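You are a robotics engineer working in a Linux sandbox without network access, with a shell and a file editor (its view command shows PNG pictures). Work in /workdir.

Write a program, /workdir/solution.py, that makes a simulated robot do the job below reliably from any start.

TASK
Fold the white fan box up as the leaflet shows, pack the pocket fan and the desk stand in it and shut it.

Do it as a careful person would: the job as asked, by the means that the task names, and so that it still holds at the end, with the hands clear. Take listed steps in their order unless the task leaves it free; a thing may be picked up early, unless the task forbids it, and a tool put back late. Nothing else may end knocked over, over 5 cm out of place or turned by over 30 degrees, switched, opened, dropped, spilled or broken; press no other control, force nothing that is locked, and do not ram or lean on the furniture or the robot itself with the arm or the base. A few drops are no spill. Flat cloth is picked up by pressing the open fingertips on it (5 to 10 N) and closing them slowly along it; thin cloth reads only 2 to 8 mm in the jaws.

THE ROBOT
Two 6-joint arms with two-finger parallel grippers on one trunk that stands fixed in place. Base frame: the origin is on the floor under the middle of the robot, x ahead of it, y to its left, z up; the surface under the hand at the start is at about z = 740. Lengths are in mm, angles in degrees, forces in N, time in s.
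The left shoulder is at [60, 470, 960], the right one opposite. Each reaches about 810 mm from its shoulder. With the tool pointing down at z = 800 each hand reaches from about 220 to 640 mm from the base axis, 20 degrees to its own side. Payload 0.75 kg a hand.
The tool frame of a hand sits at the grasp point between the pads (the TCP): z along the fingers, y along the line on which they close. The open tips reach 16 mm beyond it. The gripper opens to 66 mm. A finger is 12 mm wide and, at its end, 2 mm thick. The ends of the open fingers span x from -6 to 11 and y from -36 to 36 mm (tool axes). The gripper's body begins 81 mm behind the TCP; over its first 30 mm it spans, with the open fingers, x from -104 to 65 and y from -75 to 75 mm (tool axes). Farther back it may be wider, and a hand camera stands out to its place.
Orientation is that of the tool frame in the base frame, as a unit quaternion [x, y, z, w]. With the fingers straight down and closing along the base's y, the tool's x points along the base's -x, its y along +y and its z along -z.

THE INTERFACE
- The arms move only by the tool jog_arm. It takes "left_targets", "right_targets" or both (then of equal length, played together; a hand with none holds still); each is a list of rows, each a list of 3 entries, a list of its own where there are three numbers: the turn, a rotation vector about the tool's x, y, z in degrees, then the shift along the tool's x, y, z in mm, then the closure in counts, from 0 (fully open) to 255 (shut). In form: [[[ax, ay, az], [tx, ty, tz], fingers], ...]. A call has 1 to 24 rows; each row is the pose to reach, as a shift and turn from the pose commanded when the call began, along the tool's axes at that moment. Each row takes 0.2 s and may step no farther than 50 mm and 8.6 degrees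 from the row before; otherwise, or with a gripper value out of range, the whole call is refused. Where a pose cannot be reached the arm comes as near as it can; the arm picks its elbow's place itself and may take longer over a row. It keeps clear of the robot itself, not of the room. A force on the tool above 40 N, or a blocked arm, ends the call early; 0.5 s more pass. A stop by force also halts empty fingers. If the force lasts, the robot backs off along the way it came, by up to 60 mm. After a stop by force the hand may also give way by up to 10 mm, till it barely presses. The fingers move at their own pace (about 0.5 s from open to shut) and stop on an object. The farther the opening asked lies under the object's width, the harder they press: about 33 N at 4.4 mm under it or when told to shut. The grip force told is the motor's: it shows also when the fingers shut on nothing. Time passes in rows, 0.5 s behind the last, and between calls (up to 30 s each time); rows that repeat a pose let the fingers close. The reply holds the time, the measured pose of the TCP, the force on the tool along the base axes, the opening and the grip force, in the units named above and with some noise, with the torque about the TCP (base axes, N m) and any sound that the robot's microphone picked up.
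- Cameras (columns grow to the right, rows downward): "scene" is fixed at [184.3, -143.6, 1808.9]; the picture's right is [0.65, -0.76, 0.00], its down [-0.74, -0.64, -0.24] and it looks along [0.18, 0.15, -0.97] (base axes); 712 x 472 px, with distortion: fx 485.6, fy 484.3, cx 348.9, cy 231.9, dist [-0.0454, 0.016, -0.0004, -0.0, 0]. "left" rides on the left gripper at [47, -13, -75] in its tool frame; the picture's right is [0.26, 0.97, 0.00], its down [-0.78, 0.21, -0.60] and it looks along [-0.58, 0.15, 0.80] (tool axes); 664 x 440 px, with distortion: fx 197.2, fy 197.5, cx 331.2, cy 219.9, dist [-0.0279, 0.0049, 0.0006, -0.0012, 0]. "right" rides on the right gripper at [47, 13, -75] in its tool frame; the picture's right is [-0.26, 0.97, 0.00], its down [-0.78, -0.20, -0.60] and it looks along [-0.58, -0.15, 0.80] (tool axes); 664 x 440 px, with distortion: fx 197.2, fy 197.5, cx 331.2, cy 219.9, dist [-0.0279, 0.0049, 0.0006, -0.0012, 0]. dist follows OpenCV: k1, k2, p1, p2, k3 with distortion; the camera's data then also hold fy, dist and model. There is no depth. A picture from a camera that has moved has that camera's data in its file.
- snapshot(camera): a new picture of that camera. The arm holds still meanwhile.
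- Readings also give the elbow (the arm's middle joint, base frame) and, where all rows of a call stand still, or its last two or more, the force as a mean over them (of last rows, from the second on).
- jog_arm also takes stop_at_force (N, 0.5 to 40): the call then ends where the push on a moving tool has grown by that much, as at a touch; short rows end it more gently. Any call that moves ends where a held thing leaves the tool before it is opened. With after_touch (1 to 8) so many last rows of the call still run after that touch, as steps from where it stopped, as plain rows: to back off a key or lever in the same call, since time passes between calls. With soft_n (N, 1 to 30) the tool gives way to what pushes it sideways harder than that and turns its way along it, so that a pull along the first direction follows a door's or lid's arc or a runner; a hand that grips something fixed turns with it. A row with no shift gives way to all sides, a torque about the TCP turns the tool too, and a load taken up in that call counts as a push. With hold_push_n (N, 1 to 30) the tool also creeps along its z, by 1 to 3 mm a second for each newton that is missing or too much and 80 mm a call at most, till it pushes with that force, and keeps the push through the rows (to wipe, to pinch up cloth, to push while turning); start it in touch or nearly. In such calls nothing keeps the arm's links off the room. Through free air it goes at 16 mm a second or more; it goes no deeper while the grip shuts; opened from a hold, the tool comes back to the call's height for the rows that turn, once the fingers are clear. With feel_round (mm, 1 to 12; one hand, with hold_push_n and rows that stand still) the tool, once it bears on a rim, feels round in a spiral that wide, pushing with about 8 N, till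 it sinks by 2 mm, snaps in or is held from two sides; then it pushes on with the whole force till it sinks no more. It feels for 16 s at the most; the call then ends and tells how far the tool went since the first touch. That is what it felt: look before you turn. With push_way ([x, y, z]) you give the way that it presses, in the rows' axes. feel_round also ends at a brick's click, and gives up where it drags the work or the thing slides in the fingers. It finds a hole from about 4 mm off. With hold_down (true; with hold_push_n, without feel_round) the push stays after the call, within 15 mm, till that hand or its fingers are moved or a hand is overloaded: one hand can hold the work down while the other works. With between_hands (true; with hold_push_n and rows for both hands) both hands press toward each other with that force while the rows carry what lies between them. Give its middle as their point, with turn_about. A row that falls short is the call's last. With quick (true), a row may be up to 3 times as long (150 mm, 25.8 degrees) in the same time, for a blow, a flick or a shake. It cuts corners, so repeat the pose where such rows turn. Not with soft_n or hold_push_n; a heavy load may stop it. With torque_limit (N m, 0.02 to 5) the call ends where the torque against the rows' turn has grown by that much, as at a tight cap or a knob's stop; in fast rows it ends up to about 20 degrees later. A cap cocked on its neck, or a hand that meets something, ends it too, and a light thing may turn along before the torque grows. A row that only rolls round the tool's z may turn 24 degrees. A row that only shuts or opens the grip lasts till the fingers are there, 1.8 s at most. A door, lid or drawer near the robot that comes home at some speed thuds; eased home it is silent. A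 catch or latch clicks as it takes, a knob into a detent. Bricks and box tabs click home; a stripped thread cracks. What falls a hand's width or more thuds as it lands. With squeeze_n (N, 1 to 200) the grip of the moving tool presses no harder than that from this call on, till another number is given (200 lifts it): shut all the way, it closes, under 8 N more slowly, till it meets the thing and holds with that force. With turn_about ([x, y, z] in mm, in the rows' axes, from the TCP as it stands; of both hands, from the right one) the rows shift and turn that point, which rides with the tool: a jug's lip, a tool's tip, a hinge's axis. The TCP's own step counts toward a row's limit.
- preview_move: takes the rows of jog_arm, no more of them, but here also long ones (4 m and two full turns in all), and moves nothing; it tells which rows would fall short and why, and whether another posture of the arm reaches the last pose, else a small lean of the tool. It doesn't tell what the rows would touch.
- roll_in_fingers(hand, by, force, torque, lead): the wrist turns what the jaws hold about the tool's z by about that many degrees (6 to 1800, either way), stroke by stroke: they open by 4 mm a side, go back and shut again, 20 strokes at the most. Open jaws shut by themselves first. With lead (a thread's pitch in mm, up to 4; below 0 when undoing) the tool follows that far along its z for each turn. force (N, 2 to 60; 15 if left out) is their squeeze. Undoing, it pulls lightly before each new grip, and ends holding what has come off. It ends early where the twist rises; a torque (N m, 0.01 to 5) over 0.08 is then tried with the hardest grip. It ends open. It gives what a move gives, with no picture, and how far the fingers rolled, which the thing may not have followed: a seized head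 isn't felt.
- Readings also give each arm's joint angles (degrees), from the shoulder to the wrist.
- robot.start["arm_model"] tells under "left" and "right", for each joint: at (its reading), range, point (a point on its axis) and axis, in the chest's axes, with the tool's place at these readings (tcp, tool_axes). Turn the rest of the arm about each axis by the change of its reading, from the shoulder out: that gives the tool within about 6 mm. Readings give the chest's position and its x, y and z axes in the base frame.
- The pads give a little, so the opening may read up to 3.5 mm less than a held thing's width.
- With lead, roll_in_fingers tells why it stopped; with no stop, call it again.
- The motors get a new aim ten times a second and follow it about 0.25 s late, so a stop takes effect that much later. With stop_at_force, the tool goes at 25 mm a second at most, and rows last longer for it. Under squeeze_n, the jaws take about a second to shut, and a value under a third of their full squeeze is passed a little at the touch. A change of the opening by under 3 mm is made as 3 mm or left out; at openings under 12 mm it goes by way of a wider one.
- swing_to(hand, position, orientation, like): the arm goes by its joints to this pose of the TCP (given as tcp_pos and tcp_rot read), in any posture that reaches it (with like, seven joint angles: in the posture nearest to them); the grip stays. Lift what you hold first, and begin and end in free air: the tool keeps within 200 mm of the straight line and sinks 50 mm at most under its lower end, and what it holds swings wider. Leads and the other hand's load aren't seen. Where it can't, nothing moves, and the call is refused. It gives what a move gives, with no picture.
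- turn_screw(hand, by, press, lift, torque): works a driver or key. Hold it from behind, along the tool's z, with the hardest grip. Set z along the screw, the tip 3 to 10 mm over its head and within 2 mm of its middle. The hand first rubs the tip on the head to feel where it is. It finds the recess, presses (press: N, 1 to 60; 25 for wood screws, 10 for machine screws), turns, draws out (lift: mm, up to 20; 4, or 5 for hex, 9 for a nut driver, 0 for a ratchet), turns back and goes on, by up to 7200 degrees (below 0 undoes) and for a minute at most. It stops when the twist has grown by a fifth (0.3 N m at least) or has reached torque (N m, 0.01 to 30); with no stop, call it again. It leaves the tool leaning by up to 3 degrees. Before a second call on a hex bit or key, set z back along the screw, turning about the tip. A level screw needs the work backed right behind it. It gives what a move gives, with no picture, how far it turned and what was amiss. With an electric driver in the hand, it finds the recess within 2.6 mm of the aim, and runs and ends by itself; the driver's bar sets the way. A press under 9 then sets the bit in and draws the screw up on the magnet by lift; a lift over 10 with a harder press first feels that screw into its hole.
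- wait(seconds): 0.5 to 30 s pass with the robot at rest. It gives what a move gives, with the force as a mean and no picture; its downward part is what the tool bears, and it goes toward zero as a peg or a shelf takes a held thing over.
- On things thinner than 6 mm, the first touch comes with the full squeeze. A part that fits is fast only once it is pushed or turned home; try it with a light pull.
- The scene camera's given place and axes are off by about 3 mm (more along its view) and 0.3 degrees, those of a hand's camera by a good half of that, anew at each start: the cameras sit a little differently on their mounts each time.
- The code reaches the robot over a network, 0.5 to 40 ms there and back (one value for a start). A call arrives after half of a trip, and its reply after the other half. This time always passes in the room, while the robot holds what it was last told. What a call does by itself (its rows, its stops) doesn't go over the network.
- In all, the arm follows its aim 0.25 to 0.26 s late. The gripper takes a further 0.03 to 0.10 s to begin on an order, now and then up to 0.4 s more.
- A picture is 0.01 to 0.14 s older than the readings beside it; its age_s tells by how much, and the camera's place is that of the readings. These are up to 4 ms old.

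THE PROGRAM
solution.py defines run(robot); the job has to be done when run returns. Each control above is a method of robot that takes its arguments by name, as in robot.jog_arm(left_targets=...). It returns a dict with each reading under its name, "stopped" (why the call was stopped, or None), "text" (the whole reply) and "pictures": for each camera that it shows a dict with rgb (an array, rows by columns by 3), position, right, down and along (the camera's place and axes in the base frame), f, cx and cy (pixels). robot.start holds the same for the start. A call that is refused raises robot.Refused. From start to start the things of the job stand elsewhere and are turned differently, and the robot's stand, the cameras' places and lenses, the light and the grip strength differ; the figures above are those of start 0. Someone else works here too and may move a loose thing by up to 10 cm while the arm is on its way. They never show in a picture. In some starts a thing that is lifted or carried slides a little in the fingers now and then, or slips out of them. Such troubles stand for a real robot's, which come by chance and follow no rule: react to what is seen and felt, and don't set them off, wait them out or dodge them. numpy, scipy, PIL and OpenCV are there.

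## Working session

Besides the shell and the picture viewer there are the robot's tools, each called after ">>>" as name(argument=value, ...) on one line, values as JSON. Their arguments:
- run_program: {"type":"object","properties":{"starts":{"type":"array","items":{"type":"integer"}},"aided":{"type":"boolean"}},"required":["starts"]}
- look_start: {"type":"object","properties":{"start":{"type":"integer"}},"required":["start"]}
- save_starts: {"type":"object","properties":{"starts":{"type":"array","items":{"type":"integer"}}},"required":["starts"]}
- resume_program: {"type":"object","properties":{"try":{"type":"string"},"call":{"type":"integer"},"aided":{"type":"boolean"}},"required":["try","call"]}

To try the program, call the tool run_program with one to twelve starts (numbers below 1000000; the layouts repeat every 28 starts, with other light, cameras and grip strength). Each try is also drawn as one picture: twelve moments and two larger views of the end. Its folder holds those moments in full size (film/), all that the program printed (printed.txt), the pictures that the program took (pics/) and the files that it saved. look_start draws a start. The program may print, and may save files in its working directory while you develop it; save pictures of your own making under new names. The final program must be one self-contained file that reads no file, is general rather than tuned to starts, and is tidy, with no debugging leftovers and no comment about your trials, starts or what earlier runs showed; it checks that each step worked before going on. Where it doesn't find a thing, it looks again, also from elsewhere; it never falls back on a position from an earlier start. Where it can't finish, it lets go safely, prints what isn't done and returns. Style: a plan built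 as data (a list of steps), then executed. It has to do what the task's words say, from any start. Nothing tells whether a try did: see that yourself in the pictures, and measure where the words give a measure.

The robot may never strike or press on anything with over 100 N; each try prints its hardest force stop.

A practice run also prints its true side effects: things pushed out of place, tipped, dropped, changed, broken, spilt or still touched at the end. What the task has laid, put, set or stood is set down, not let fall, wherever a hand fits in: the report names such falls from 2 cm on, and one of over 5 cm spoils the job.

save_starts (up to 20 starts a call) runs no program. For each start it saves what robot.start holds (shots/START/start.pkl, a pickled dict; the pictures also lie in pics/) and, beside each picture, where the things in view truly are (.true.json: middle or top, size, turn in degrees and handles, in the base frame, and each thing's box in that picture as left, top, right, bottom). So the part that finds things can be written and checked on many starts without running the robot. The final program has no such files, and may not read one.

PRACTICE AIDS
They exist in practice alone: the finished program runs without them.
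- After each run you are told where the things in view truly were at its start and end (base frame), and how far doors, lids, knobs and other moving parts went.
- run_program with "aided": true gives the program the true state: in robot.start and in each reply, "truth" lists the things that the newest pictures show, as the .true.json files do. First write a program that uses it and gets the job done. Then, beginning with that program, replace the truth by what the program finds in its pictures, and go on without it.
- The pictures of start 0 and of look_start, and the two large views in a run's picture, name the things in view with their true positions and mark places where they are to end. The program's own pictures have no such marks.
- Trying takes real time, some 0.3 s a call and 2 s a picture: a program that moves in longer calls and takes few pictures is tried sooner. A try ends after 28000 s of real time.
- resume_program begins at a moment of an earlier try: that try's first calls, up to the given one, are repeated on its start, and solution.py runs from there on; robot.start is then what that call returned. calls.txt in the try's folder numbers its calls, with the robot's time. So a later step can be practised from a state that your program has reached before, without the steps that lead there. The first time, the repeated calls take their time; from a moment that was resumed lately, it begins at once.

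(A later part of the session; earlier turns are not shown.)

View /tmp/m.png

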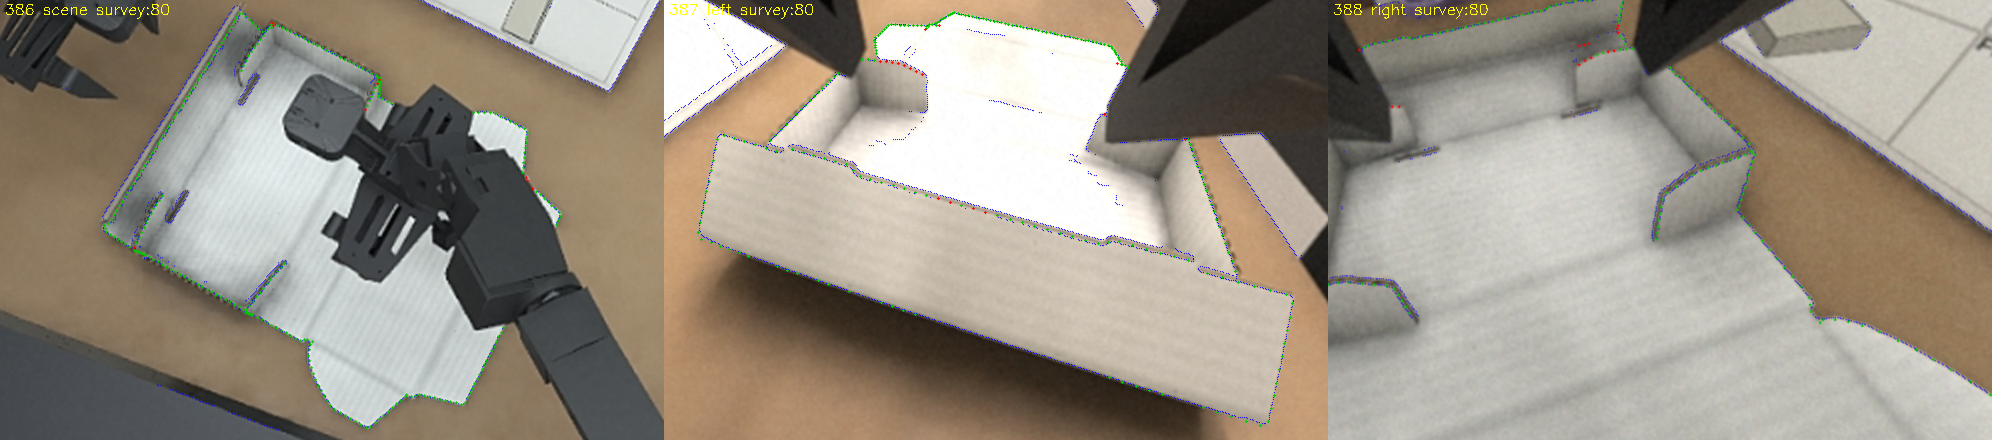

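```bash
cd /workdir; ls; wc -l src/*.py; cat dev/go
```

```text
dev
pics
runs
shots
solution.py
src
start0
   94 src/p1_geometry.py
  138 src/p2_blank.py
  223 src/p3_vision.py
  255 src/p4_arms.py
  141 src/p5_job.py
  492 src/p6_handling.py
   95 src/p7_plan.py
 1438 total
#!/bin/bash
# dev/go ARGS : thin solution; prints the call number for resume
cd /workdir
printf "import sys; sys.path.insert(0,'/workdir/dev')\nimport harness\ndef run(robot): harness.main(robot, $1)\n" > solution.py
python3 - "$1" <<'P'
import sys,glob,pickle
sys.path.insert(0,'/workdir/dev')
a=eval('dict('+sys.argv[1]+')')
import newlib;newlib.load()
if a.get('resume'):
    f=glob.glob(f"/workdir/runs/{a['resume']}*/state{a['first']}.pkl")[0];print(f.split('/')[-2],pickle.load(open(f,'rb'))['n'])
P
```

```bash
cd /workdir; cat src/p1_geometry.py src/p2*.py
```

```text
"""Folds the white fan box from its flat blank, packs the fan and the stand in it and shuts it.

The card springs back to a little over half of the angle it was bent to, so each panel is bent well
past its place. The box frame has its origin under the middle of the base, u toward the far side
wall, v toward the front wall and z up. Lengths are in mm, angles in degrees, forces in N.
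"""
from collections import namedtuple
from contextlib import suppress
from functools import partial

import cv2
import numpy as np
from scipy.ndimage import map_coordinates
from scipy.optimize import least_squares
from scipy.spatial import cKDTree
from scipy.spatial.transform import Rotation

TABLE = 740.
HANDS = ('left', 'right')
OTHER = {'left': 'right', 'right': 'left'}
SIDE = {'left': 1, 'right': -1}


class Trouble(Exception):
    """A step cannot go on as it was planned."""


# ---------------------------------------------------------------- geometry

def pose(position=(0, 0, 0), rotation=None):
    T = np.eye(4)
    T[:3, 3] = position
    if rotation is not None:
        T[:3, :3] = rotation
    return T


def inv(T):
    return pose(-T[:3, :3].T @ T[:3, 3], T[:3, :3].T)


def apply(T, points):
    return np.asarray(points, float) @ T[:3, :3].T + T[:3, 3]


def turn(vector):
    return cv2.Rodrigues(np.radians(np.asarray(vector, float)))[0]


def turn_of(R):
    return np.degrees(Rotation.from_matrix(R).as_rotvec())


def twist(x):
    return pose(x[:3], turn(x[3:6]))


def gap(A, B):
    """The shift and the turn that lead from B to A."""
    return np.r_[A[:3, 3] - B[:3, 3], turn_of(A[:3, :3] @ B[:3, :3].T)]


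def blend(A, B, t):
    return pose(A[:3, 3] * (1 - t) + B[:3, 3] * t, A[:3, :3] @ turn(t * turn_of(A[:3, :3].T @ B[:3, :3])))


def level(x, y, yaw, z=TABLE):
    return pose([x, y, z], turn([0, 0, yaw]))


def place_of(T):
    return np.array([T[0, 3], T[1, 3], np.degrees(np.arctan2(T[1, 0], T[0, 0]))])


def unit(angle):
    return np.array([np.cos(np.radians(angle)), np.sin(np.radians(angle))])


def wrap(angle, half=180):
    return (angle + half) % (2 * half) - half


def normed(vectors):
    return vectors / (np.linalg.norm(vectors, axis=-1, keepdims=True) + 1e-9)


def span(low, high, step):
    return np.arange(low, high + step / 2, step)


def grid(*axes):
    return np.stack(np.meshgrid(*axes, indexing='ij'), -1).reshape(-1, len(axes))


# ---------------------------------------------------------------- the blank

CARD = 2.8
HALF = CARD / 2
Panel = namedtuple('Panel', 'parent point axis outline')


def both_halves(points):
    return points + [(-u, v) for u, v in points[::-1]]


def make_panels():
    """Each panel with the panel it hangs on, a point and the axis of its crease, and its flat outline."""
    panels = {
        'base': Panel(None, None, None, both_halves([(126.5, -64.1), (126.5, 64.1)])),
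        'front': Panel('base', (0, 64.1), (1, 0), both_halves([(127.5, 64.1), (127.5, 117.2)])),
        'rim': Panel('front', (0, 117.2), (1, 0), both_halves([(123.5, 117.2), (123.5, 123.9)])),
        'inner': Panel('rim', (0, 123.9), (1, 0), both_halves(
            [(123.5, 123.9), (120.5, 175.5), (87.5, 175.5), (85.5, 178.5), (54.5, 178.5), (52.5, 175.5)])),
        'back': Panel('base', (0, -64.1), (-1, 0), both_halves([(126.5, -117), (126.5, -64.1)])),
        'lid': Panel('back', (0, -117), (-1, 0), both_halves([(122, -235.2), (122, -117)])),
        'flap': Panel('lid', (0, -235.2), (-1, 0), both_halves([(105, -279.7), (117, -235.2)]))}
    side = np.array([(126.5, -60.7), (179.7, -60.7), (179.7, 60.7), (126.5, 60.7)])
    ear = np.array([(129.8, 60.7), (177.5, 60.7), (177.5, 101), (167.7, 120.7), (129.8, 120.7)])
    wing = np.array([(122, -123.5), (132, -126.5), (141, -133), (150, -143), (159, -157), (167, -172),
                     (167, -211), (122, -228)])
    for su, end in ((1, 'far'), (-1, 'near')):
        panels[f'{end} side'] = Panel('base', (su * 126.5, 0), (0, -su), side * (su, 1))
        panels[f'{end} front ear'] = Panel(f'{end} side', (0, 60.7), (1, 0), ear * (su, 1))
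        panels[f'{end} back ear'] = Panel(f'{end} side', (0, -60.7), (-1, 0), ear * (su, -1))
        panels[f'{end} wing'] = Panel('lid', (su * 122, 0), (0, -su), wing * (su, 1))
    return panels


class Blank:
    """The shape of the card at given folds, and which of its edges a camera sees."""
    panels = make_panels()
    names = list(panels)
    hinges = names[1:]

    def __init__(self):
        self.map = np.full((1200, 1200), -1, np.int32)
        samples = []
        for k, panel in enumerate(self.panels.values()):
            outline = np.array(panel.outline, float)
            cv2.fillPoly(self.map, [np.round(outline * 2 + 600).astype(np.int32)], k)
            outward = np.sign(cv2.contourArea(outline.astype(np.float32), True))
            for a, b in zip(outline, np.roll(outline, -1, 0)):
                count, along = max(1, int(np.linalg.norm(b - a) / 5)), normed(b - a)
                for t in (np.arange(count) + .5) / count:
                    samples.append([*(a + t * (b - a)), HALF, outward * along[1], -outward * along[0], 0, k])
        samples = np.array(samples)
        self.point, self.outward, self.panel = samples[:, :3], samples[:, 3:6], samples[:, 6].astype(int)
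        self.is_cut = self.panel_at(self.point + 1.2 * self.outward) < 0
        self.carried = np.array([[self.hangs_on(name, hinge) for hinge in self.hinges] for name in self.names])

    def hangs_on(self, name, hinge):
        return name is not None and (name == hinge or self.hangs_on(self.panels[name].parent, hinge))

    def panel_at(self, flat_points):
        cell = np.clip(np.round(flat_points[:, :2] * 2 + 600), 0, 1199).astype(int)
        return self.map[cell[:, 1], cell[:, 0]]

    def frames(self, folds):
        frames = {'base': np.eye(4)}
        for name in self.hinges:
            parent, point, axis, _ = self.panels[name]
            R, point = turn(np.r_[axis, 0] * folds[name]), np.r_[point, HALF]
            frames[name] = frames[parent] @ pose(point - R @ point, R)
        return np.array(list(frames.values()))

    def first_hits(self, frames, eye, targets, but=-1):
        """Where the rays from eye to the targets first meet a panel, as a share of their length."""
        nearest = np.full(len(targets), np.inf)
        for k, frame in enumerate(frames):
            origin, rays = apply(inv(frame), eye), (targets - eye) @ frame[:3, :3]
            share = (HALF - origin[2]) / np.where(np.abs(rays[:, 2]) < 1e-6, 1e-6, rays[:, 2])
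            hit = (share > 0) & (self.panel_at(origin + share[:, None] * rays) == k) & (but != k)
            nearest = np.where(hit, np.minimum(nearest, share), nearest)
        return nearest

    def white_rims(self, frames, eye, focal):
        """Points where a white face ends against the table or a brown cut edge, as seen from eye.

        Returns the points, the ways out of the face across the view, their panels and whether the
        table lies behind them.
        """
        frame = frames[self.panel]
        middle = np.einsum('nij,nj->ni', frame[:, :3, :3], self.point) + frame[:, :3, 3]
        outward = np.einsum('nij,nj->ni', frame[:, :3, :3], self.outward)
        distance, sight = np.linalg.norm(eye - middle, axis=1), normed(eye - middle)
        squareness = (frame[:, :3, 2] * sight).sum(1)
        points = middle + HALF * np.sign(squareness)[:, None] * frame[:, :3, 2]
        across = normed(np.cross(np.cross(frame[:, :3, 2], outward), sight))
        across *= np.sign((across * outward).sum(1))[:, None]
        pixel = distance / focal
        hidden = self.first_hits(frames, eye, points - 1.5 * outward, self.panel) < 1 - 2 / distance
        bare = np.isinf(self.first_hits(frames, eye, points + (3.5 * pixel)[:, None] * across))
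        cut_shows = self.is_cut & (CARD * (outward * sight).sum(1) > .8 * pixel)
        seen = ~hidden & (np.abs(squareness) > .12) & (bare | cut_shows)
        return points[seen], across[seen], self.panel[seen], bare[seen]

    def footprint(self, folds):
        """Points on the card as it shows from above, and points on the table around it."""
        u, v = span(-216, 216, 12), span(-312, 216, 12)
        points = np.c_[grid(u, v), np.zeros(len(u) * len(v))]
        share = self.first_hits(self.frames(folds), np.array([0, 0, 1e4]), points)
        covered = np.isfinite(share)
        points[covered, 2] = 1e4 * (1 - share[covered])
        near = cv2.dilate(covered.reshape(len(u), -1).astype(np.uint8), np.ones((5, 5), np.uint8)).ravel() > 0
        return points[covered][::5], points[near & ~covered][::3]


BLANK = Blank()


def disc(x, radius, angles):
    return [(x + radius * unit(a)[0], radius * unit(a)[1]) for a in angles]


def fan_outline(grow):
    handle = [(x, s * (15 + grow)) for x in span(8, 72, 16) for s in (1, -1)]
    return disc(-42, 38 + grow, span(45, 315, 30)) + handle + [(80 + grow, y) for y in (-8, 0, 8)]


def stand_outline(grow):
    return disc(0, 23 + grow, span(0, 340, 20))


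Thing = namedtuple('Thing', 'colours outline height turns')
THINGS = {'fan': Thing(('purple', 'not purple'), fan_outline, 22, span(0, 345, 15)),
          'stand': Thing(('white', 'wood'), stand_outline, 17, [0])}


def outline_of(name, place):
    return apply(level(*place), [(x, y, 0) for x, y in THINGS[name].outline(0)])
```

```bash
cd /workdir; cat src/p3*.py src/p4*.py
```

```text
# ---------------------------------------------------------------- pictures

def camera_pose(picture):
    axes = np.array([picture['right'], picture['down'], picture['along']]).T
    return pose(picture['position'], Rotation.from_matrix(axes).as_matrix())


def sample(image, pixels, order=1):
    return map_coordinates(image, [pixels[..., 1], pixels[..., 0]], order=order, mode='nearest')


def colour_cast(picture):
    """The colour of the brightest things in a picture, which are white ones as a rule."""
    pixels = picture['rgb'][::3, ::3].reshape(-1, 3) + 8.
    low, high = np.percentile(pixels[:, 2], [93, 98])
    white = np.median(pixels[(pixels[:, 2] >= low) & (pixels[:, 2] <= high)], 0)
    return white / white[1]


class View:
    """A picture with the pose of its camera, its colours and the rims of the white faces in it."""

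    def __init__(self, camera, picture, eye, cast):
        self.camera, self.picture, self.eye, self.focal = camera, picture, eye, picture['f']
        image = cv2.GaussianBlur(((picture['rgb'] + 8.) / cast).astype(np.float32), (0, 0), .8)
        red, green, blue = cv2.split(image)
        warmth = np.log(red / blue)
        wood = green[(np.abs(warmth - .42) < .1) & (green > 50)]
        light = green / (np.median(wood) if len(wood) > 1000 else 115)
        purple = np.clip(8 * np.minimum(np.log(blue / green) - .06, np.log(red / green) + .02), 0, 1) * (light > .25)
        grille = cv2.getStructuringElement(cv2.MORPH_ELLIPSE, (5, 5) if camera == 'scene' else (13, 13))
        purple = cv2.morphologyEx(purple.astype(np.float32), cv2.MORPH_CLOSE, grille)
        self.dark = (light < .55) | ((light < .72) & (warmth < .15))
        self.colours = {'purple': purple, 'not purple': (1 - purple) * ~self.dark,
                        'white': np.clip((.3 - warmth) * 5, 0, 1) * (light > .9) * (1 - purple),
                        'wood': np.clip((warmth - .1) * 5, 0, 1) * (light > .3)}
        self.find_edges(red, blue, warmth, light)

    def find_edges(self, red, blue, warmth, light):
        slope = np.dstack([cv2.Sobel(blue, cv2.CV_32F, 1, 0), cv2.Sobel(blue, cv2.CV_32F, 0, 1)]) / 8
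        steepness = np.linalg.norm(slope, axis=2)
        rows, columns = np.nonzero((steepness > 4) & (light > .45))
        pixels, normals = np.c_[columns, rows].astype(float), -normed(slope[rows, columns])
        before, here, after = (sample(steepness, pixels + d * normals) for d in (-1, 0, 1))
        crest = (here >= before) & (here > after)
        pixels += normals * (.5 * (before - after) / np.minimum(before - 2 * here + after, -1e-6))[:, None]
        pixels, normals = pixels[crest], normals[crest]

        def beside(image, d):
            return sample(image, pixels + d * normals)

        white = (np.abs(beside(warmth, -2) - .08) < .2) & (beside(light, -2) > .7)
        brown = (beside(warmth, 1.3) > beside(warmth, -2) + .04) & (beside(red, 1.3) > .25 * beside(red, -2))
        table = (beside(warmth, 3.5) > beside(warmth, -3) + .15) & (beside(blue, -3) > 1.25 * beside(blue, 3.5))
        edges = np.c_[pixels, normals]
        self.edges, self.trees = {False: edges[white & brown], True: edges[white & brown & table]}, {}

    def project(self, points):
        """Pixels of points in the camera's frame."""
        p = self.picture
        x, y = (points[..., i] / np.maximum(points[..., 2], 1e-3) for i in (0, 1))
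        k1, k2, p1, p2, k3 = p['dist']
        r = np.minimum(x * x + y * y, 6)
        s = 1 + r * (k1 + r * (k2 + r * k3))
        return np.stack([p['f'] * (x * s + 2 * p1 * x * y + p2 * (r + 2 * x * x)) + p['cx'],
                         p['fy'] * (y * s + p1 * (r + 2 * y * y) + 2 * p2 * x * y) + p['cy']], -1)

    def cells(self, points):
        """Rows and columns of points in the camera's frame, and whether the picture holds them."""
        pixels = np.round(np.clip(self.project(points), -1, 9999)).astype(int)
        height, width = self.dark.shape
        shown = (points[..., 2] > 10) & (pixels >= 4).all(-1) & (pixels < (width - 4, height - 4)).all(-1)
        return pixels[..., 1] * shown, pixels[..., 0] * shown, shown

    def match(self, eye, frames, reach):
        """Pairs the card's rims with the nearest like edges; eye is the camera's pose in the box frame."""
        points, across, panel, bare = BLANK.white_rims(frames, eye[:3, 3], self.focal)
        local = apply(inv(eye), points)
        rows, columns, shown = self.cells(local)
        coarse = reach > 6
        keep = shown & ~self.dark[rows, columns] & (bare | (not coarse))
        points, across, panel, local = points[keep], across[keep] @ eye[:3, :3], panel[keep], local[keep]
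        pixels = self.project(local)
        along = normed(self.project(local + np.cross(across, normed(local))) - pixels)
        normals = np.c_[along[:, 1], -along[:, 0]]
        normals *= np.sign((normals * (self.project(local + across) - pixels)).sum(1))[:, None]
        edges = np.r_[self.edges[coarse], [[-1e4, 0, 0, 0]]]
        if reach not in self.trees:
            self.trees[reach] = cKDTree(edges * (1, 1, 1.5 * reach, 1.5 * reach))
        distance, nearest = self.trees[reach].query(np.c_[pixels, 1.5 * reach * normals])
        miss = ((pixels - edges[nearest, :2]) * normals).sum(1)
        found = distance < 1.3 * reach
        return points, local, panel, normals, np.where(found, miss, 0), found


Fit = namedtuple('Fit', 'box folds eyes knowledge found share')


def fit_card(views, box, folds, box_doubt, fold_doubt, eye_doubt, reaches=(12, 7, 4, 4, 2.5, 2.5)):
    """Fits the box's place, its folds and a small error of each camera to the edges in the views.

    The doubts are standard deviations about the values given.
    """
    hinges = BLANK.hinges
    doubt = np.r_[box_doubt, [fold_doubt.get(name, 1e-3) for name in hinges], np.concatenate(eye_doubt)]
    x, shared = np.zeros(len(doubt)), 3 + len(hinges)

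    def state():
        return (box @ level(*x[:3], z=0), {name: folds[name] + d for name, d in zip(hinges, x[3:])},
                [view.eye @ twist(d) for view, d in zip(views, x[shared:].reshape(-1, 6))])

    for reach in np.repeat(reaches, 2):
        now, angles, eyes = state()
        frames = BLANK.frames(angles)
        axes = np.array([F[:3, :3] @ np.r_[BLANK.panels[name].axis, 0] for name, F in zip(hinges, frames[1:])])
        pivots = np.array([apply(F, np.r_[BLANK.panels[name].point, HALF]) for name, F in zip(hinges, frames[1:])])
        knowledge, pull, found_all = np.zeros((len(x), len(x))), x / doubt ** 2, []
        for i, (view, eye) in enumerate(zip(views, eyes)):
            eye = inv(now) @ eye
            points, local, panel, normals, miss, found = view.match(eye, frames, reach)
            sideways = np.c_[normals, -(normals * local[:, :2]).sum(1) / local[:, 2]] * view.focal / local[:, 2:]
            slope = sideways @ eye[:3, :3].T
            J = np.zeros((len(points), len(x)))
            J[:, :3] = np.c_[slope[:, :2], np.radians(np.cross(points, slope)[:, 2])]
            swings = np.cross(axes, points[:, None] - pivots)
            J[:, 3:shared] = np.radians((swings * slope[:, None]).sum(2)) * BLANK.carried[panel]
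            J[:, shared + 6 * i:shared + 6 * i + 6] = -np.c_[sideways, np.radians(np.cross(local, sideways))]
            weight = found / (1 + (4 * miss / reach) ** 2) * min(1, (4 / reach) ** 2)
            knowledge += J.T @ (J * weight[:, None])
            pull += J.T @ (weight * miss)
            found_all.append(found)
        x -= np.linalg.solve(knowledge + np.diag(doubt ** -2), pull)
    found = np.concatenate(found_all)
    return Fit(*state(), knowledge, found.sum(), found.sum() / max(len(found), 1))


def read_card(views, box, folds, changed=(), fixed=()):
    """The box's place and folds; the hinges named as changed are tried through their whole range."""
    eye_doubt = [(1.5, 1.5, 2, .15, .15, .15) if view.camera == 'scene' else (.7, .7, .7, .15, .15, .15) for view in views]
    fold_doubt = {name: 3 for name in BLANK.hinges if (folds[name] or name in changed) and name not in fixed}
    fit = fit_card(views, box, folds, (10, 10, 4), fold_doubt, eye_doubt)
    if not changed:
        return fit
    expected, folds = folds, dict(fit.folds)

    def agreement(name, angle, settled):
        frames, total = BLANK.frames({**folds, name: angle}), -abs(angle - expected[name]) / 30
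        for view, eye in zip(views, fit.eyes):
            panel, _, miss, found = view.match(inv(fit.box) @ eye, frames, 2.5)[2:]
            total += (found * np.exp(-(miss / 1.6) ** 2 / 2) - .3)[settled[panel]].sum()
        return total

    for i, name in enumerate(changed):
        settled = ~BLANK.carried[:, [BLANK.hinges.index(later) for later in changed[i + 1:]]].any(1)
        angles = span(-39 if 'ear' in name else 0, 120, 3)
        folds[name] = max(angles, key=lambda angle: agreement(name, angle, settled))
    return fit_card(views, fit.box, folds, (5, 5, 2), fold_doubt, eye_doubt, (4, 4, 2.5, 2.5))


def search(views, colours, inside, around, places):
    """The place (x, y, yaw) where the inside points show the first colour and those around the second."""
    points, best = np.r_[inside, around], (-np.inf, None)
    for yaw in np.unique(places[:, 2]):
        here = places[places[:, 2] == yaw]
        turned = apply(level(0, 0, yaw), points)
        for chunk in np.array_split(here, 1 + len(here) * len(points) // 100000):
            has, lacks = np.zeros((2, len(chunk), len(points)))
            for view in views:
                rows, columns, shown = view.cells(apply(inv(view.eye), turned + chunk[:, None] * (1, 1, 0)))
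                has += view.colours[colours[0]][rows, columns] * shown
                lacks += view.colours[colours[1]][rows, columns] * shown
            evidence = (has - lacks) / np.maximum(has + lacks, 1)
            parts = np.array([evidence[:, :len(inside)].mean(1), -evidence[:, len(inside):].mean(1)])
            score = .5 * (parts.min(0) + parts.mean(0))
            if score.max() > best[0]:
                best = score.max(), chunk[score.argmax()]
    return best


def find_thing(views, name, places):
    """The place of the fan or the stand, and how well it shows (1 at best)."""
    thing = THINGS[name]

    def ring(grow, heights):
        return np.array([(x, y, z) for x, y in thing.outline(grow) for z in heights])

    score, place = search(views, thing.colours, ring(-6, [thing.height]), ring(14, [thing.height / 2]), places)
    heights = (2, thing.height - 2)
    for step in (3, 1):
        shifts = span(-3, 3, 1) * step
        near = place + grid(shifts, shifts, shifts if len(thing.turns) > 1 else [0])
        place = search(views, thing.colours, ring(-1 - step, heights), ring(1 + step, heights), near)[1]
    return score, place


FINGER_OUTLINE = np.array([[13.3, 13.8, -10], [8.35, .55, 16.95], [-1.5, .1, 15.75], [-10.85, 2.65, -10]])


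def fit_mount(views, mount):
    """Corrects a hand camera's place on its gripper by the outline of the open fingers in its pictures."""
    grey = cv2.GaussianBlur(np.mean([view.picture['rgb'].mean(2) for view in views], 0), (0, 0), .7)
    points, ways = [], []
    for sign in (1, -1):
        corners = (FINGER_OUTLINE + (0, 33, 0)) * (1, sign, 1)
        for a, b, margin, count in zip(corners, corners[1:], (.06, .22, .06), (12, 5, 12)):
            points += [a + t * (b - a) for t in np.linspace(margin, 1 - margin, count)]
            ways += [sign * (b - a)] * count

    def pixels_at(shift, ahead=0):
        return views[0].project(apply(inv(pose(shift) @ mount), np.array(points) + ahead * np.array(ways)))

    shift = np.zeros(3)
    for reach in (9, 4, 2.5):
        pixels, steps = pixels_at(shift), span(-reach, reach, .25)
        along = normed(pixels_at(shift, .01) - pixels)
        normals = np.c_[-along[:, 1], along[:, 0]]
        rise = np.gradient(sample(grey, pixels[:, None] + steps[:, None] * normals[:, None], 3), axis=1)
        edges, clear = pixels + steps[rise.argmax(1), None] * normals, rise.max(1) > 1.2
        shift = least_squares(lambda s: np.r_[((pixels_at(s) - edges) * normals).sum(1)[clear] / .3, s / 2],
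                              shift, loss='cauchy').x
    return pose(shift) @ mount


# ---------------------------------------------------------------- arms

JOINTS = [0, 1, 3, 4, 5, 6]
TIP, TIP_HALF, OPEN = pose([3.4, 0, 16.35]), 5, 66
DOWN = np.diag([-1., 1, -1])
# Per joint: degrees of sag and of unread flex per N m of weight, degrees of friction, N m per degree.
SAG, FLEX = np.array([0, .114, .125, .6, .2, .8]), np.array([0, 0, 0, 0, .45, 0])
FRICTION, STIFFNESS = np.array([.03, .88, .5, .17, .26, .15]), np.array([3, 4.4, 4, .85, 2.5, .6])

Aim = namedtuple('Aim', 'pose width push', defaults=(None, None, None))


class Slipped(Trouble):
    """What the jaws held has left them."""


def attitude(facing, lean=0, tilt=0):
    """A hand whose fingers point down and, by lean, toward facing; its jaws close across that way."""
    return turn([0, 0, facing]) @ turn([tilt, 0, 0]) @ turn([0, -lean, 0]) @ DOWN


def finger_at(point, R, finger=0, width=OPEN):
    """The pose that puts the lowest corner of one fingertip (+1 or -1 along the tool's y) at point."""
    return pose(point - R[:, 1] * finger * width / 2 + R[:, 0] * TIP_HALF * np.clip(8 * R[2, 0], -1, 1), R)


def pushing(x, y, z):
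    return Aim(push=(x, y, z))


class Arm:
    """One arm: where its fingertips truly are, and which orders take them to a pose with a push."""

    def __init__(self, name, start):
        model, chest = start['arm_model'][name], np.array(start['chest position'])
        self.name, self.zero, self.limits = name, np.array(model['at'])[JOINTS], np.array(model['range'])[JOINTS]
        self.points, self.axes = np.array(model['point'])[JOINTS] + chest, normed(np.array(model['axis'])[JOINTS])
        self.home = pose(model['tcp'] + chest, Rotation.from_matrix(np.array(model['tool_axes']).T).as_matrix())
        tool = pose(start[name + '_tcp_pos'], Rotation.from_quat(start[name + '_tcp_rot']).as_matrix())
        self.mount, self.mount_error = inv(tool) @ camera_pose(start['pictures'][name]), np.eye(4)
        self.offsets, self.bias, self.closure = np.zeros(6), np.zeros((2, 6)), 0
        self.read(start)
        self.let_be()

    def read(self, reply):
        angles = np.array(reply[self.name + '_joint angles'])[JOINTS]
        T, J = self.jacobian(angles)
        miss = reply[self.name + '_tcp_pos'] - T[:3, 3]
        self.angles = angles + J[:3].T @ np.linalg.solve(J[:3] @ J[:3].T + 2.7 * np.eye(3), miss)
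        self.width, self.grip_force = reply[self.name + '_grip_width'], reply[self.name + '_gripper_force']

    def let_be(self):
        """Takes the place where the arm stands as its aim."""
        self.aim, self.way, self.push = self.angles, np.zeros(6), np.zeros(3)
        self.ordered = self.order()

    def chain(self, angles):
        M, points, axes = np.eye(4), [], []
        for point, axis, angle in zip(self.points, self.axes, angles - self.zero):
            points.append(apply(M, point))
            axes.append(M[:3, :3] @ axis)
            R = turn(axis * angle)
            M = M @ pose(point - R @ point, R)
        return M @ self.home, np.array(points), np.array(axes)

    def jacobian(self, angles):
        T, points, axes = self.chain(angles)
        return T, np.r_[np.radians(np.cross(axes, T[:3, 3] - points)).T, axes.T]

    def torques(self, angles, push=(0, 0, 0)):
        """The torques on the joints from the arm's weight and for a push of the fingertips."""
        T, p, axes = self.chain(angles)
        centres = np.array([(p[1] + p[2]) / 2, .4 * p[2] + .6 * p[3], (p[3] + p[4]) / 2, (p[4] + p[5]) / 2,
                            apply(T, [-15, 0, -95])])
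        borne = np.triu(np.ones((6, 6)))[:, 1:] * [.8, .75, .4, .1, .8]
        levers = borne @ centres - borne.sum(1)[:, None] * p
        return ((axes * np.cross(levers, [0, 0, -9.81])).sum(1) / 1000,
                (axes * np.cross((T @ TIP)[:3, 3] - p, push)).sum(1) / 1000)

    def errors(self, angles):
        return self.offsets + FLEX * self.torques(angles)[0]

    def tip(self, angles=None):
        angles = self.angles if angles is None else angles
        return self.chain(angles + self.errors(angles))[0] @ TIP

    def eye(self, angles=None):
        return self.tip(angles) @ inv(TIP) @ self.mount @ self.mount_error

    def lag(self):
        return (self.tip(self.aim) - self.tip())[:3, 3]

    def solve(self, tip, angles):
        """The joint readings that put the fingertips at a pose, in the posture of the readings given."""
        goal, scale = tip @ inv(TIP), np.array([1, 1, 1, 3.5, 3.5, 3.5])
        for _ in range(40):
            T, J = self.jacobian(angles + self.errors(angles))
            miss, J = gap(goal, T) * scale, J * scale[:, None]
            if np.abs(miss).max() < .05:
                break
            step = np.linalg.solve(J.T @ J + .008 * np.eye(6), J.T @ miss)
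            angles = np.clip(angles + step * min(1, 23 / np.abs(step).max()), *(self.limits + (2.5, -2.5)).T)
        if np.linalg.norm(miss) > 1 or angles[2] < 14:
            raise Trouble(f'the {self.name} arm cannot reach {tip[:3, 3].round()}')
        return angles

    def reaches(self, tip):
        try:
            shoulder, elbow = self.solve(tip, self.aim)[1:3]
        except Trouble:
            return False
        return shoulder < 64.5 and elbow > 21

    def order(self):
        """The tool pose to order so that the soft joints come to rest at their aim."""
        weight, push = self.torques(self.aim, self.push)
        bias = np.where(self.way > 0, *self.bias) * np.abs(self.way)
        return self.chain(self.aim + FRICTION * self.way - SAG * weight + bias + push / STIFFNESS)[0]

    def plan(self, aims, frame, step, swing):
        """Rows (order, closure) that lead through aims given in frame; the last becomes the arm's aim."""
        rows, here, closure = [], self.tip(self.aim), self.closure
        for aim in aims:
            aim = aim if isinstance(aim, Aim) else Aim(aim)
            there = here if aim.pose is None else frame @ aim.pose
            closures = closure, closure if aim.width is None else 255 * (1 - aim.width / OPEN)
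            pushes = self.push, self.push if aim.push is None else frame[:3, :3] @ aim.push
            count = parts_for(here, there, step, swing)
            for t in np.arange(1, count + 1) / count:
                angles = self.solve(blend(here, there, t), self.aim)
                self.way = np.clip(self.way + (angles - self.aim) / .06, -1, 1)
                self.aim, self.push = angles, (1 - t) * pushes[0] + t * pushes[1]
                rows.append((self.order(), (1 - t) * closures[0] + t * closures[1]))
            here, closure = there, closures[1]
        return rows


def parts_for(A, B, step, swing):
    d = gap(B, A)
    return max(1, int(np.ceil(max(np.linalg.norm(d[:3]) / step, np.linalg.norm(d[3:]) / swing))))


class Hands:
    """Moves both arms. Poses and pushes are given in the box frame unless another is named."""

    def __init__(self, robot):
        self.robot, self.box, self.clicks = robot, level(0, 0, 0), 0
        self.arms = {hand: Arm(hand, robot.start) for hand in HANDS}

    def call(self, control, **arguments):
        try:
            reply = getattr(self.robot, control)(**arguments)
        except self.robot.Refused as refusal:
            raise Trouble(f'{control} was refused: {refusal}') from refusal
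        if 'left_tcp_pos' in reply:
            for arm in self.arms.values():
                arm.read(reply)
        self.clicks += sum(line.count('click') for line in reply['text'].split('\n') if 'heard' in line)
        return reply

    def wait(self, seconds):
        self.call('wait', seconds=seconds)

    def swing(self, hand, tip):
        """Goes by the joints to a pose in the base frame; from then on the arm's order is known exactly."""
        arm = self.arms[hand]
        angles = arm.solve(tip, arm.angles)
        tool = arm.chain(angles)[0]
        self.call('swing_to', hand=hand, position=tool[:3, 3].tolist(), like=np.insert(angles, 2, 0).tolist(),
                  orientation=Rotation.from_matrix(tool[:3, :3]).as_quat().tolist())
        arm.let_be()
        arm.ordered = tool

    def play(self, rows, **options):
        """Sends each hand's rows, split into steps and calls of the size that the robot takes."""
        rows = {hand: [(self.arms[hand].ordered, self.arms[hand].closure)] + own for hand, own in rows.items()}
        fine = []
        for before, after in zip(zip(*rows.values()), list(zip(*rows.values()))[1:]):
            count = max(parts_for(a[0], b[0], 48, 8.4) for a, b in zip(before, after))
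            fine += [[(blend(a[0], b[0], (k + 1) / count), b[1]) for a, b in zip(before, after)] for k in range(count)]
        for part in np.array_split(np.arange(len(fine)), int(np.ceil(len(fine) / 24))):
            for i, hand in enumerate(rows):
                arm = self.arms[hand]
                moves = [(inv(arm.ordered) @ fine[k][i][0], fine[k][i][1]) for k in part]
                options[hand + '_targets'] = [[turn_of(T[:3, :3]).tolist(), T[:3, 3].tolist(), int(round(closure))]
                                              for T, closure in moves]
                arm.ordered, arm.closure = fine[part[-1]][i]
            reply = self.call('jog_arm', **options)
            if reply['stopped'] or 'out of reach' in reply['text']:
                for arm in self.arms.values():
                    arm.let_be()
                reason = str(reply['stopped'] or 'a pose was out of reach')
                raise (Slipped if 'left the tool' in reason else Trouble)(reason)

    def go(self, frame=None, step=30, swing=7, rest=0, squeeze=None, **paths):
        frame = self.box if frame is None else frame
        rows = {hand: self.arms[hand].plan(aims, frame, step, swing) for hand, aims in paths.items()}
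        count = max(map(len, rows.values())) + rest
        self.play({hand: own + own[-1:] * (count - len(own)) for hand, own in rows.items()},
                  **({'squeeze_n': squeeze} if squeeze else {}))

    def grip(self, hand, width, squeeze=200, rest=3):
        self.go(rest=rest, squeeze=squeeze, **{hand: [Aim(width=width)]})

    def follow(self, most, step=5, **paths):
        """Goes through aims one at a time and adds up to most N to their pushes against the lag."""
        trims = {hand: np.zeros(3) for hand in paths}
        for aims in zip(*paths.values()):
            self.go(step=step, **{hand: [aim._replace(push=aim.push + trims[hand])] for hand, aim in zip(paths, aims)})
            for hand in paths:
                trims[hand] = np.clip(trims[hand] + .3 * self.arms[hand].lag() @ self.box[:3, :3], -most, most)

    def press_on(self, hand, most, tries=4):
        """Pushes harder the way the hand is pushing, with most N at most, till it has got to its aim."""
        arm = self.arms[hand]
        way = normed(arm.push)
        for _ in range(tries):
            lag, force = way @ arm.lag(), way @ arm.push
            more = np.clip(.5 * lag, .3 - force, most - force)
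            if abs(lag) < 1 or abs(more) < .2:
                return
            arm.push = arm.push + more * way
            if lag > 0:
                arm.way = np.sign(np.round(arm.solve(pose(3 * way) @ arm.tip(arm.aim), arm.aim) - arm.aim, 1))
            self.play({hand: [(arm.order(), arm.closure)]})

    def settle(self, hand):
        """Takes a hand in free air to within a millimetre of its aim and learns its joints' friction."""
        arm = self.arms[hand]
        for _ in range(3):
            if np.linalg.norm(arm.lag()) < 1:
                return
            miss = arm.aim - arm.angles
            arm.bias = np.clip(arm.bias + .6 * miss * [arm.way > .9, arm.way < -.9], -.5, .5)
            arm.way = np.sign(miss) * (np.abs(miss) > .07)
            self.play({hand: [(arm.order(), arm.closure)]})

    def aimed(self, hand):
        arm = self.arms[hand]
        return inv(self.box) @ arm.tip(arm.aim)

    def risen(self, hand, height):
        T = self.aimed(hand)
        T[2, 3] = max(T[2, 3], height)
        return T

    def lift_off(self, *hands, height=110):
        self.go(step=12, **{hand: [pushing(0, 0, 0), self.risen(hand, 25), self.risen(hand, height)] for hand in hands})

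    def lean_for(self, hand, least, poses_at, frame=None):
        """The smallest lean, from least on, with which the arm reaches all poses_at(lean) without stretching."""
        frame, arm, leans = self.box if frame is None else frame, self.arms[hand], span(least, least + 35, 5)
        return next((lean for lean in leans if all(arm.reaches(frame @ T) for T in poses_at(lean))), leans[-1])
```

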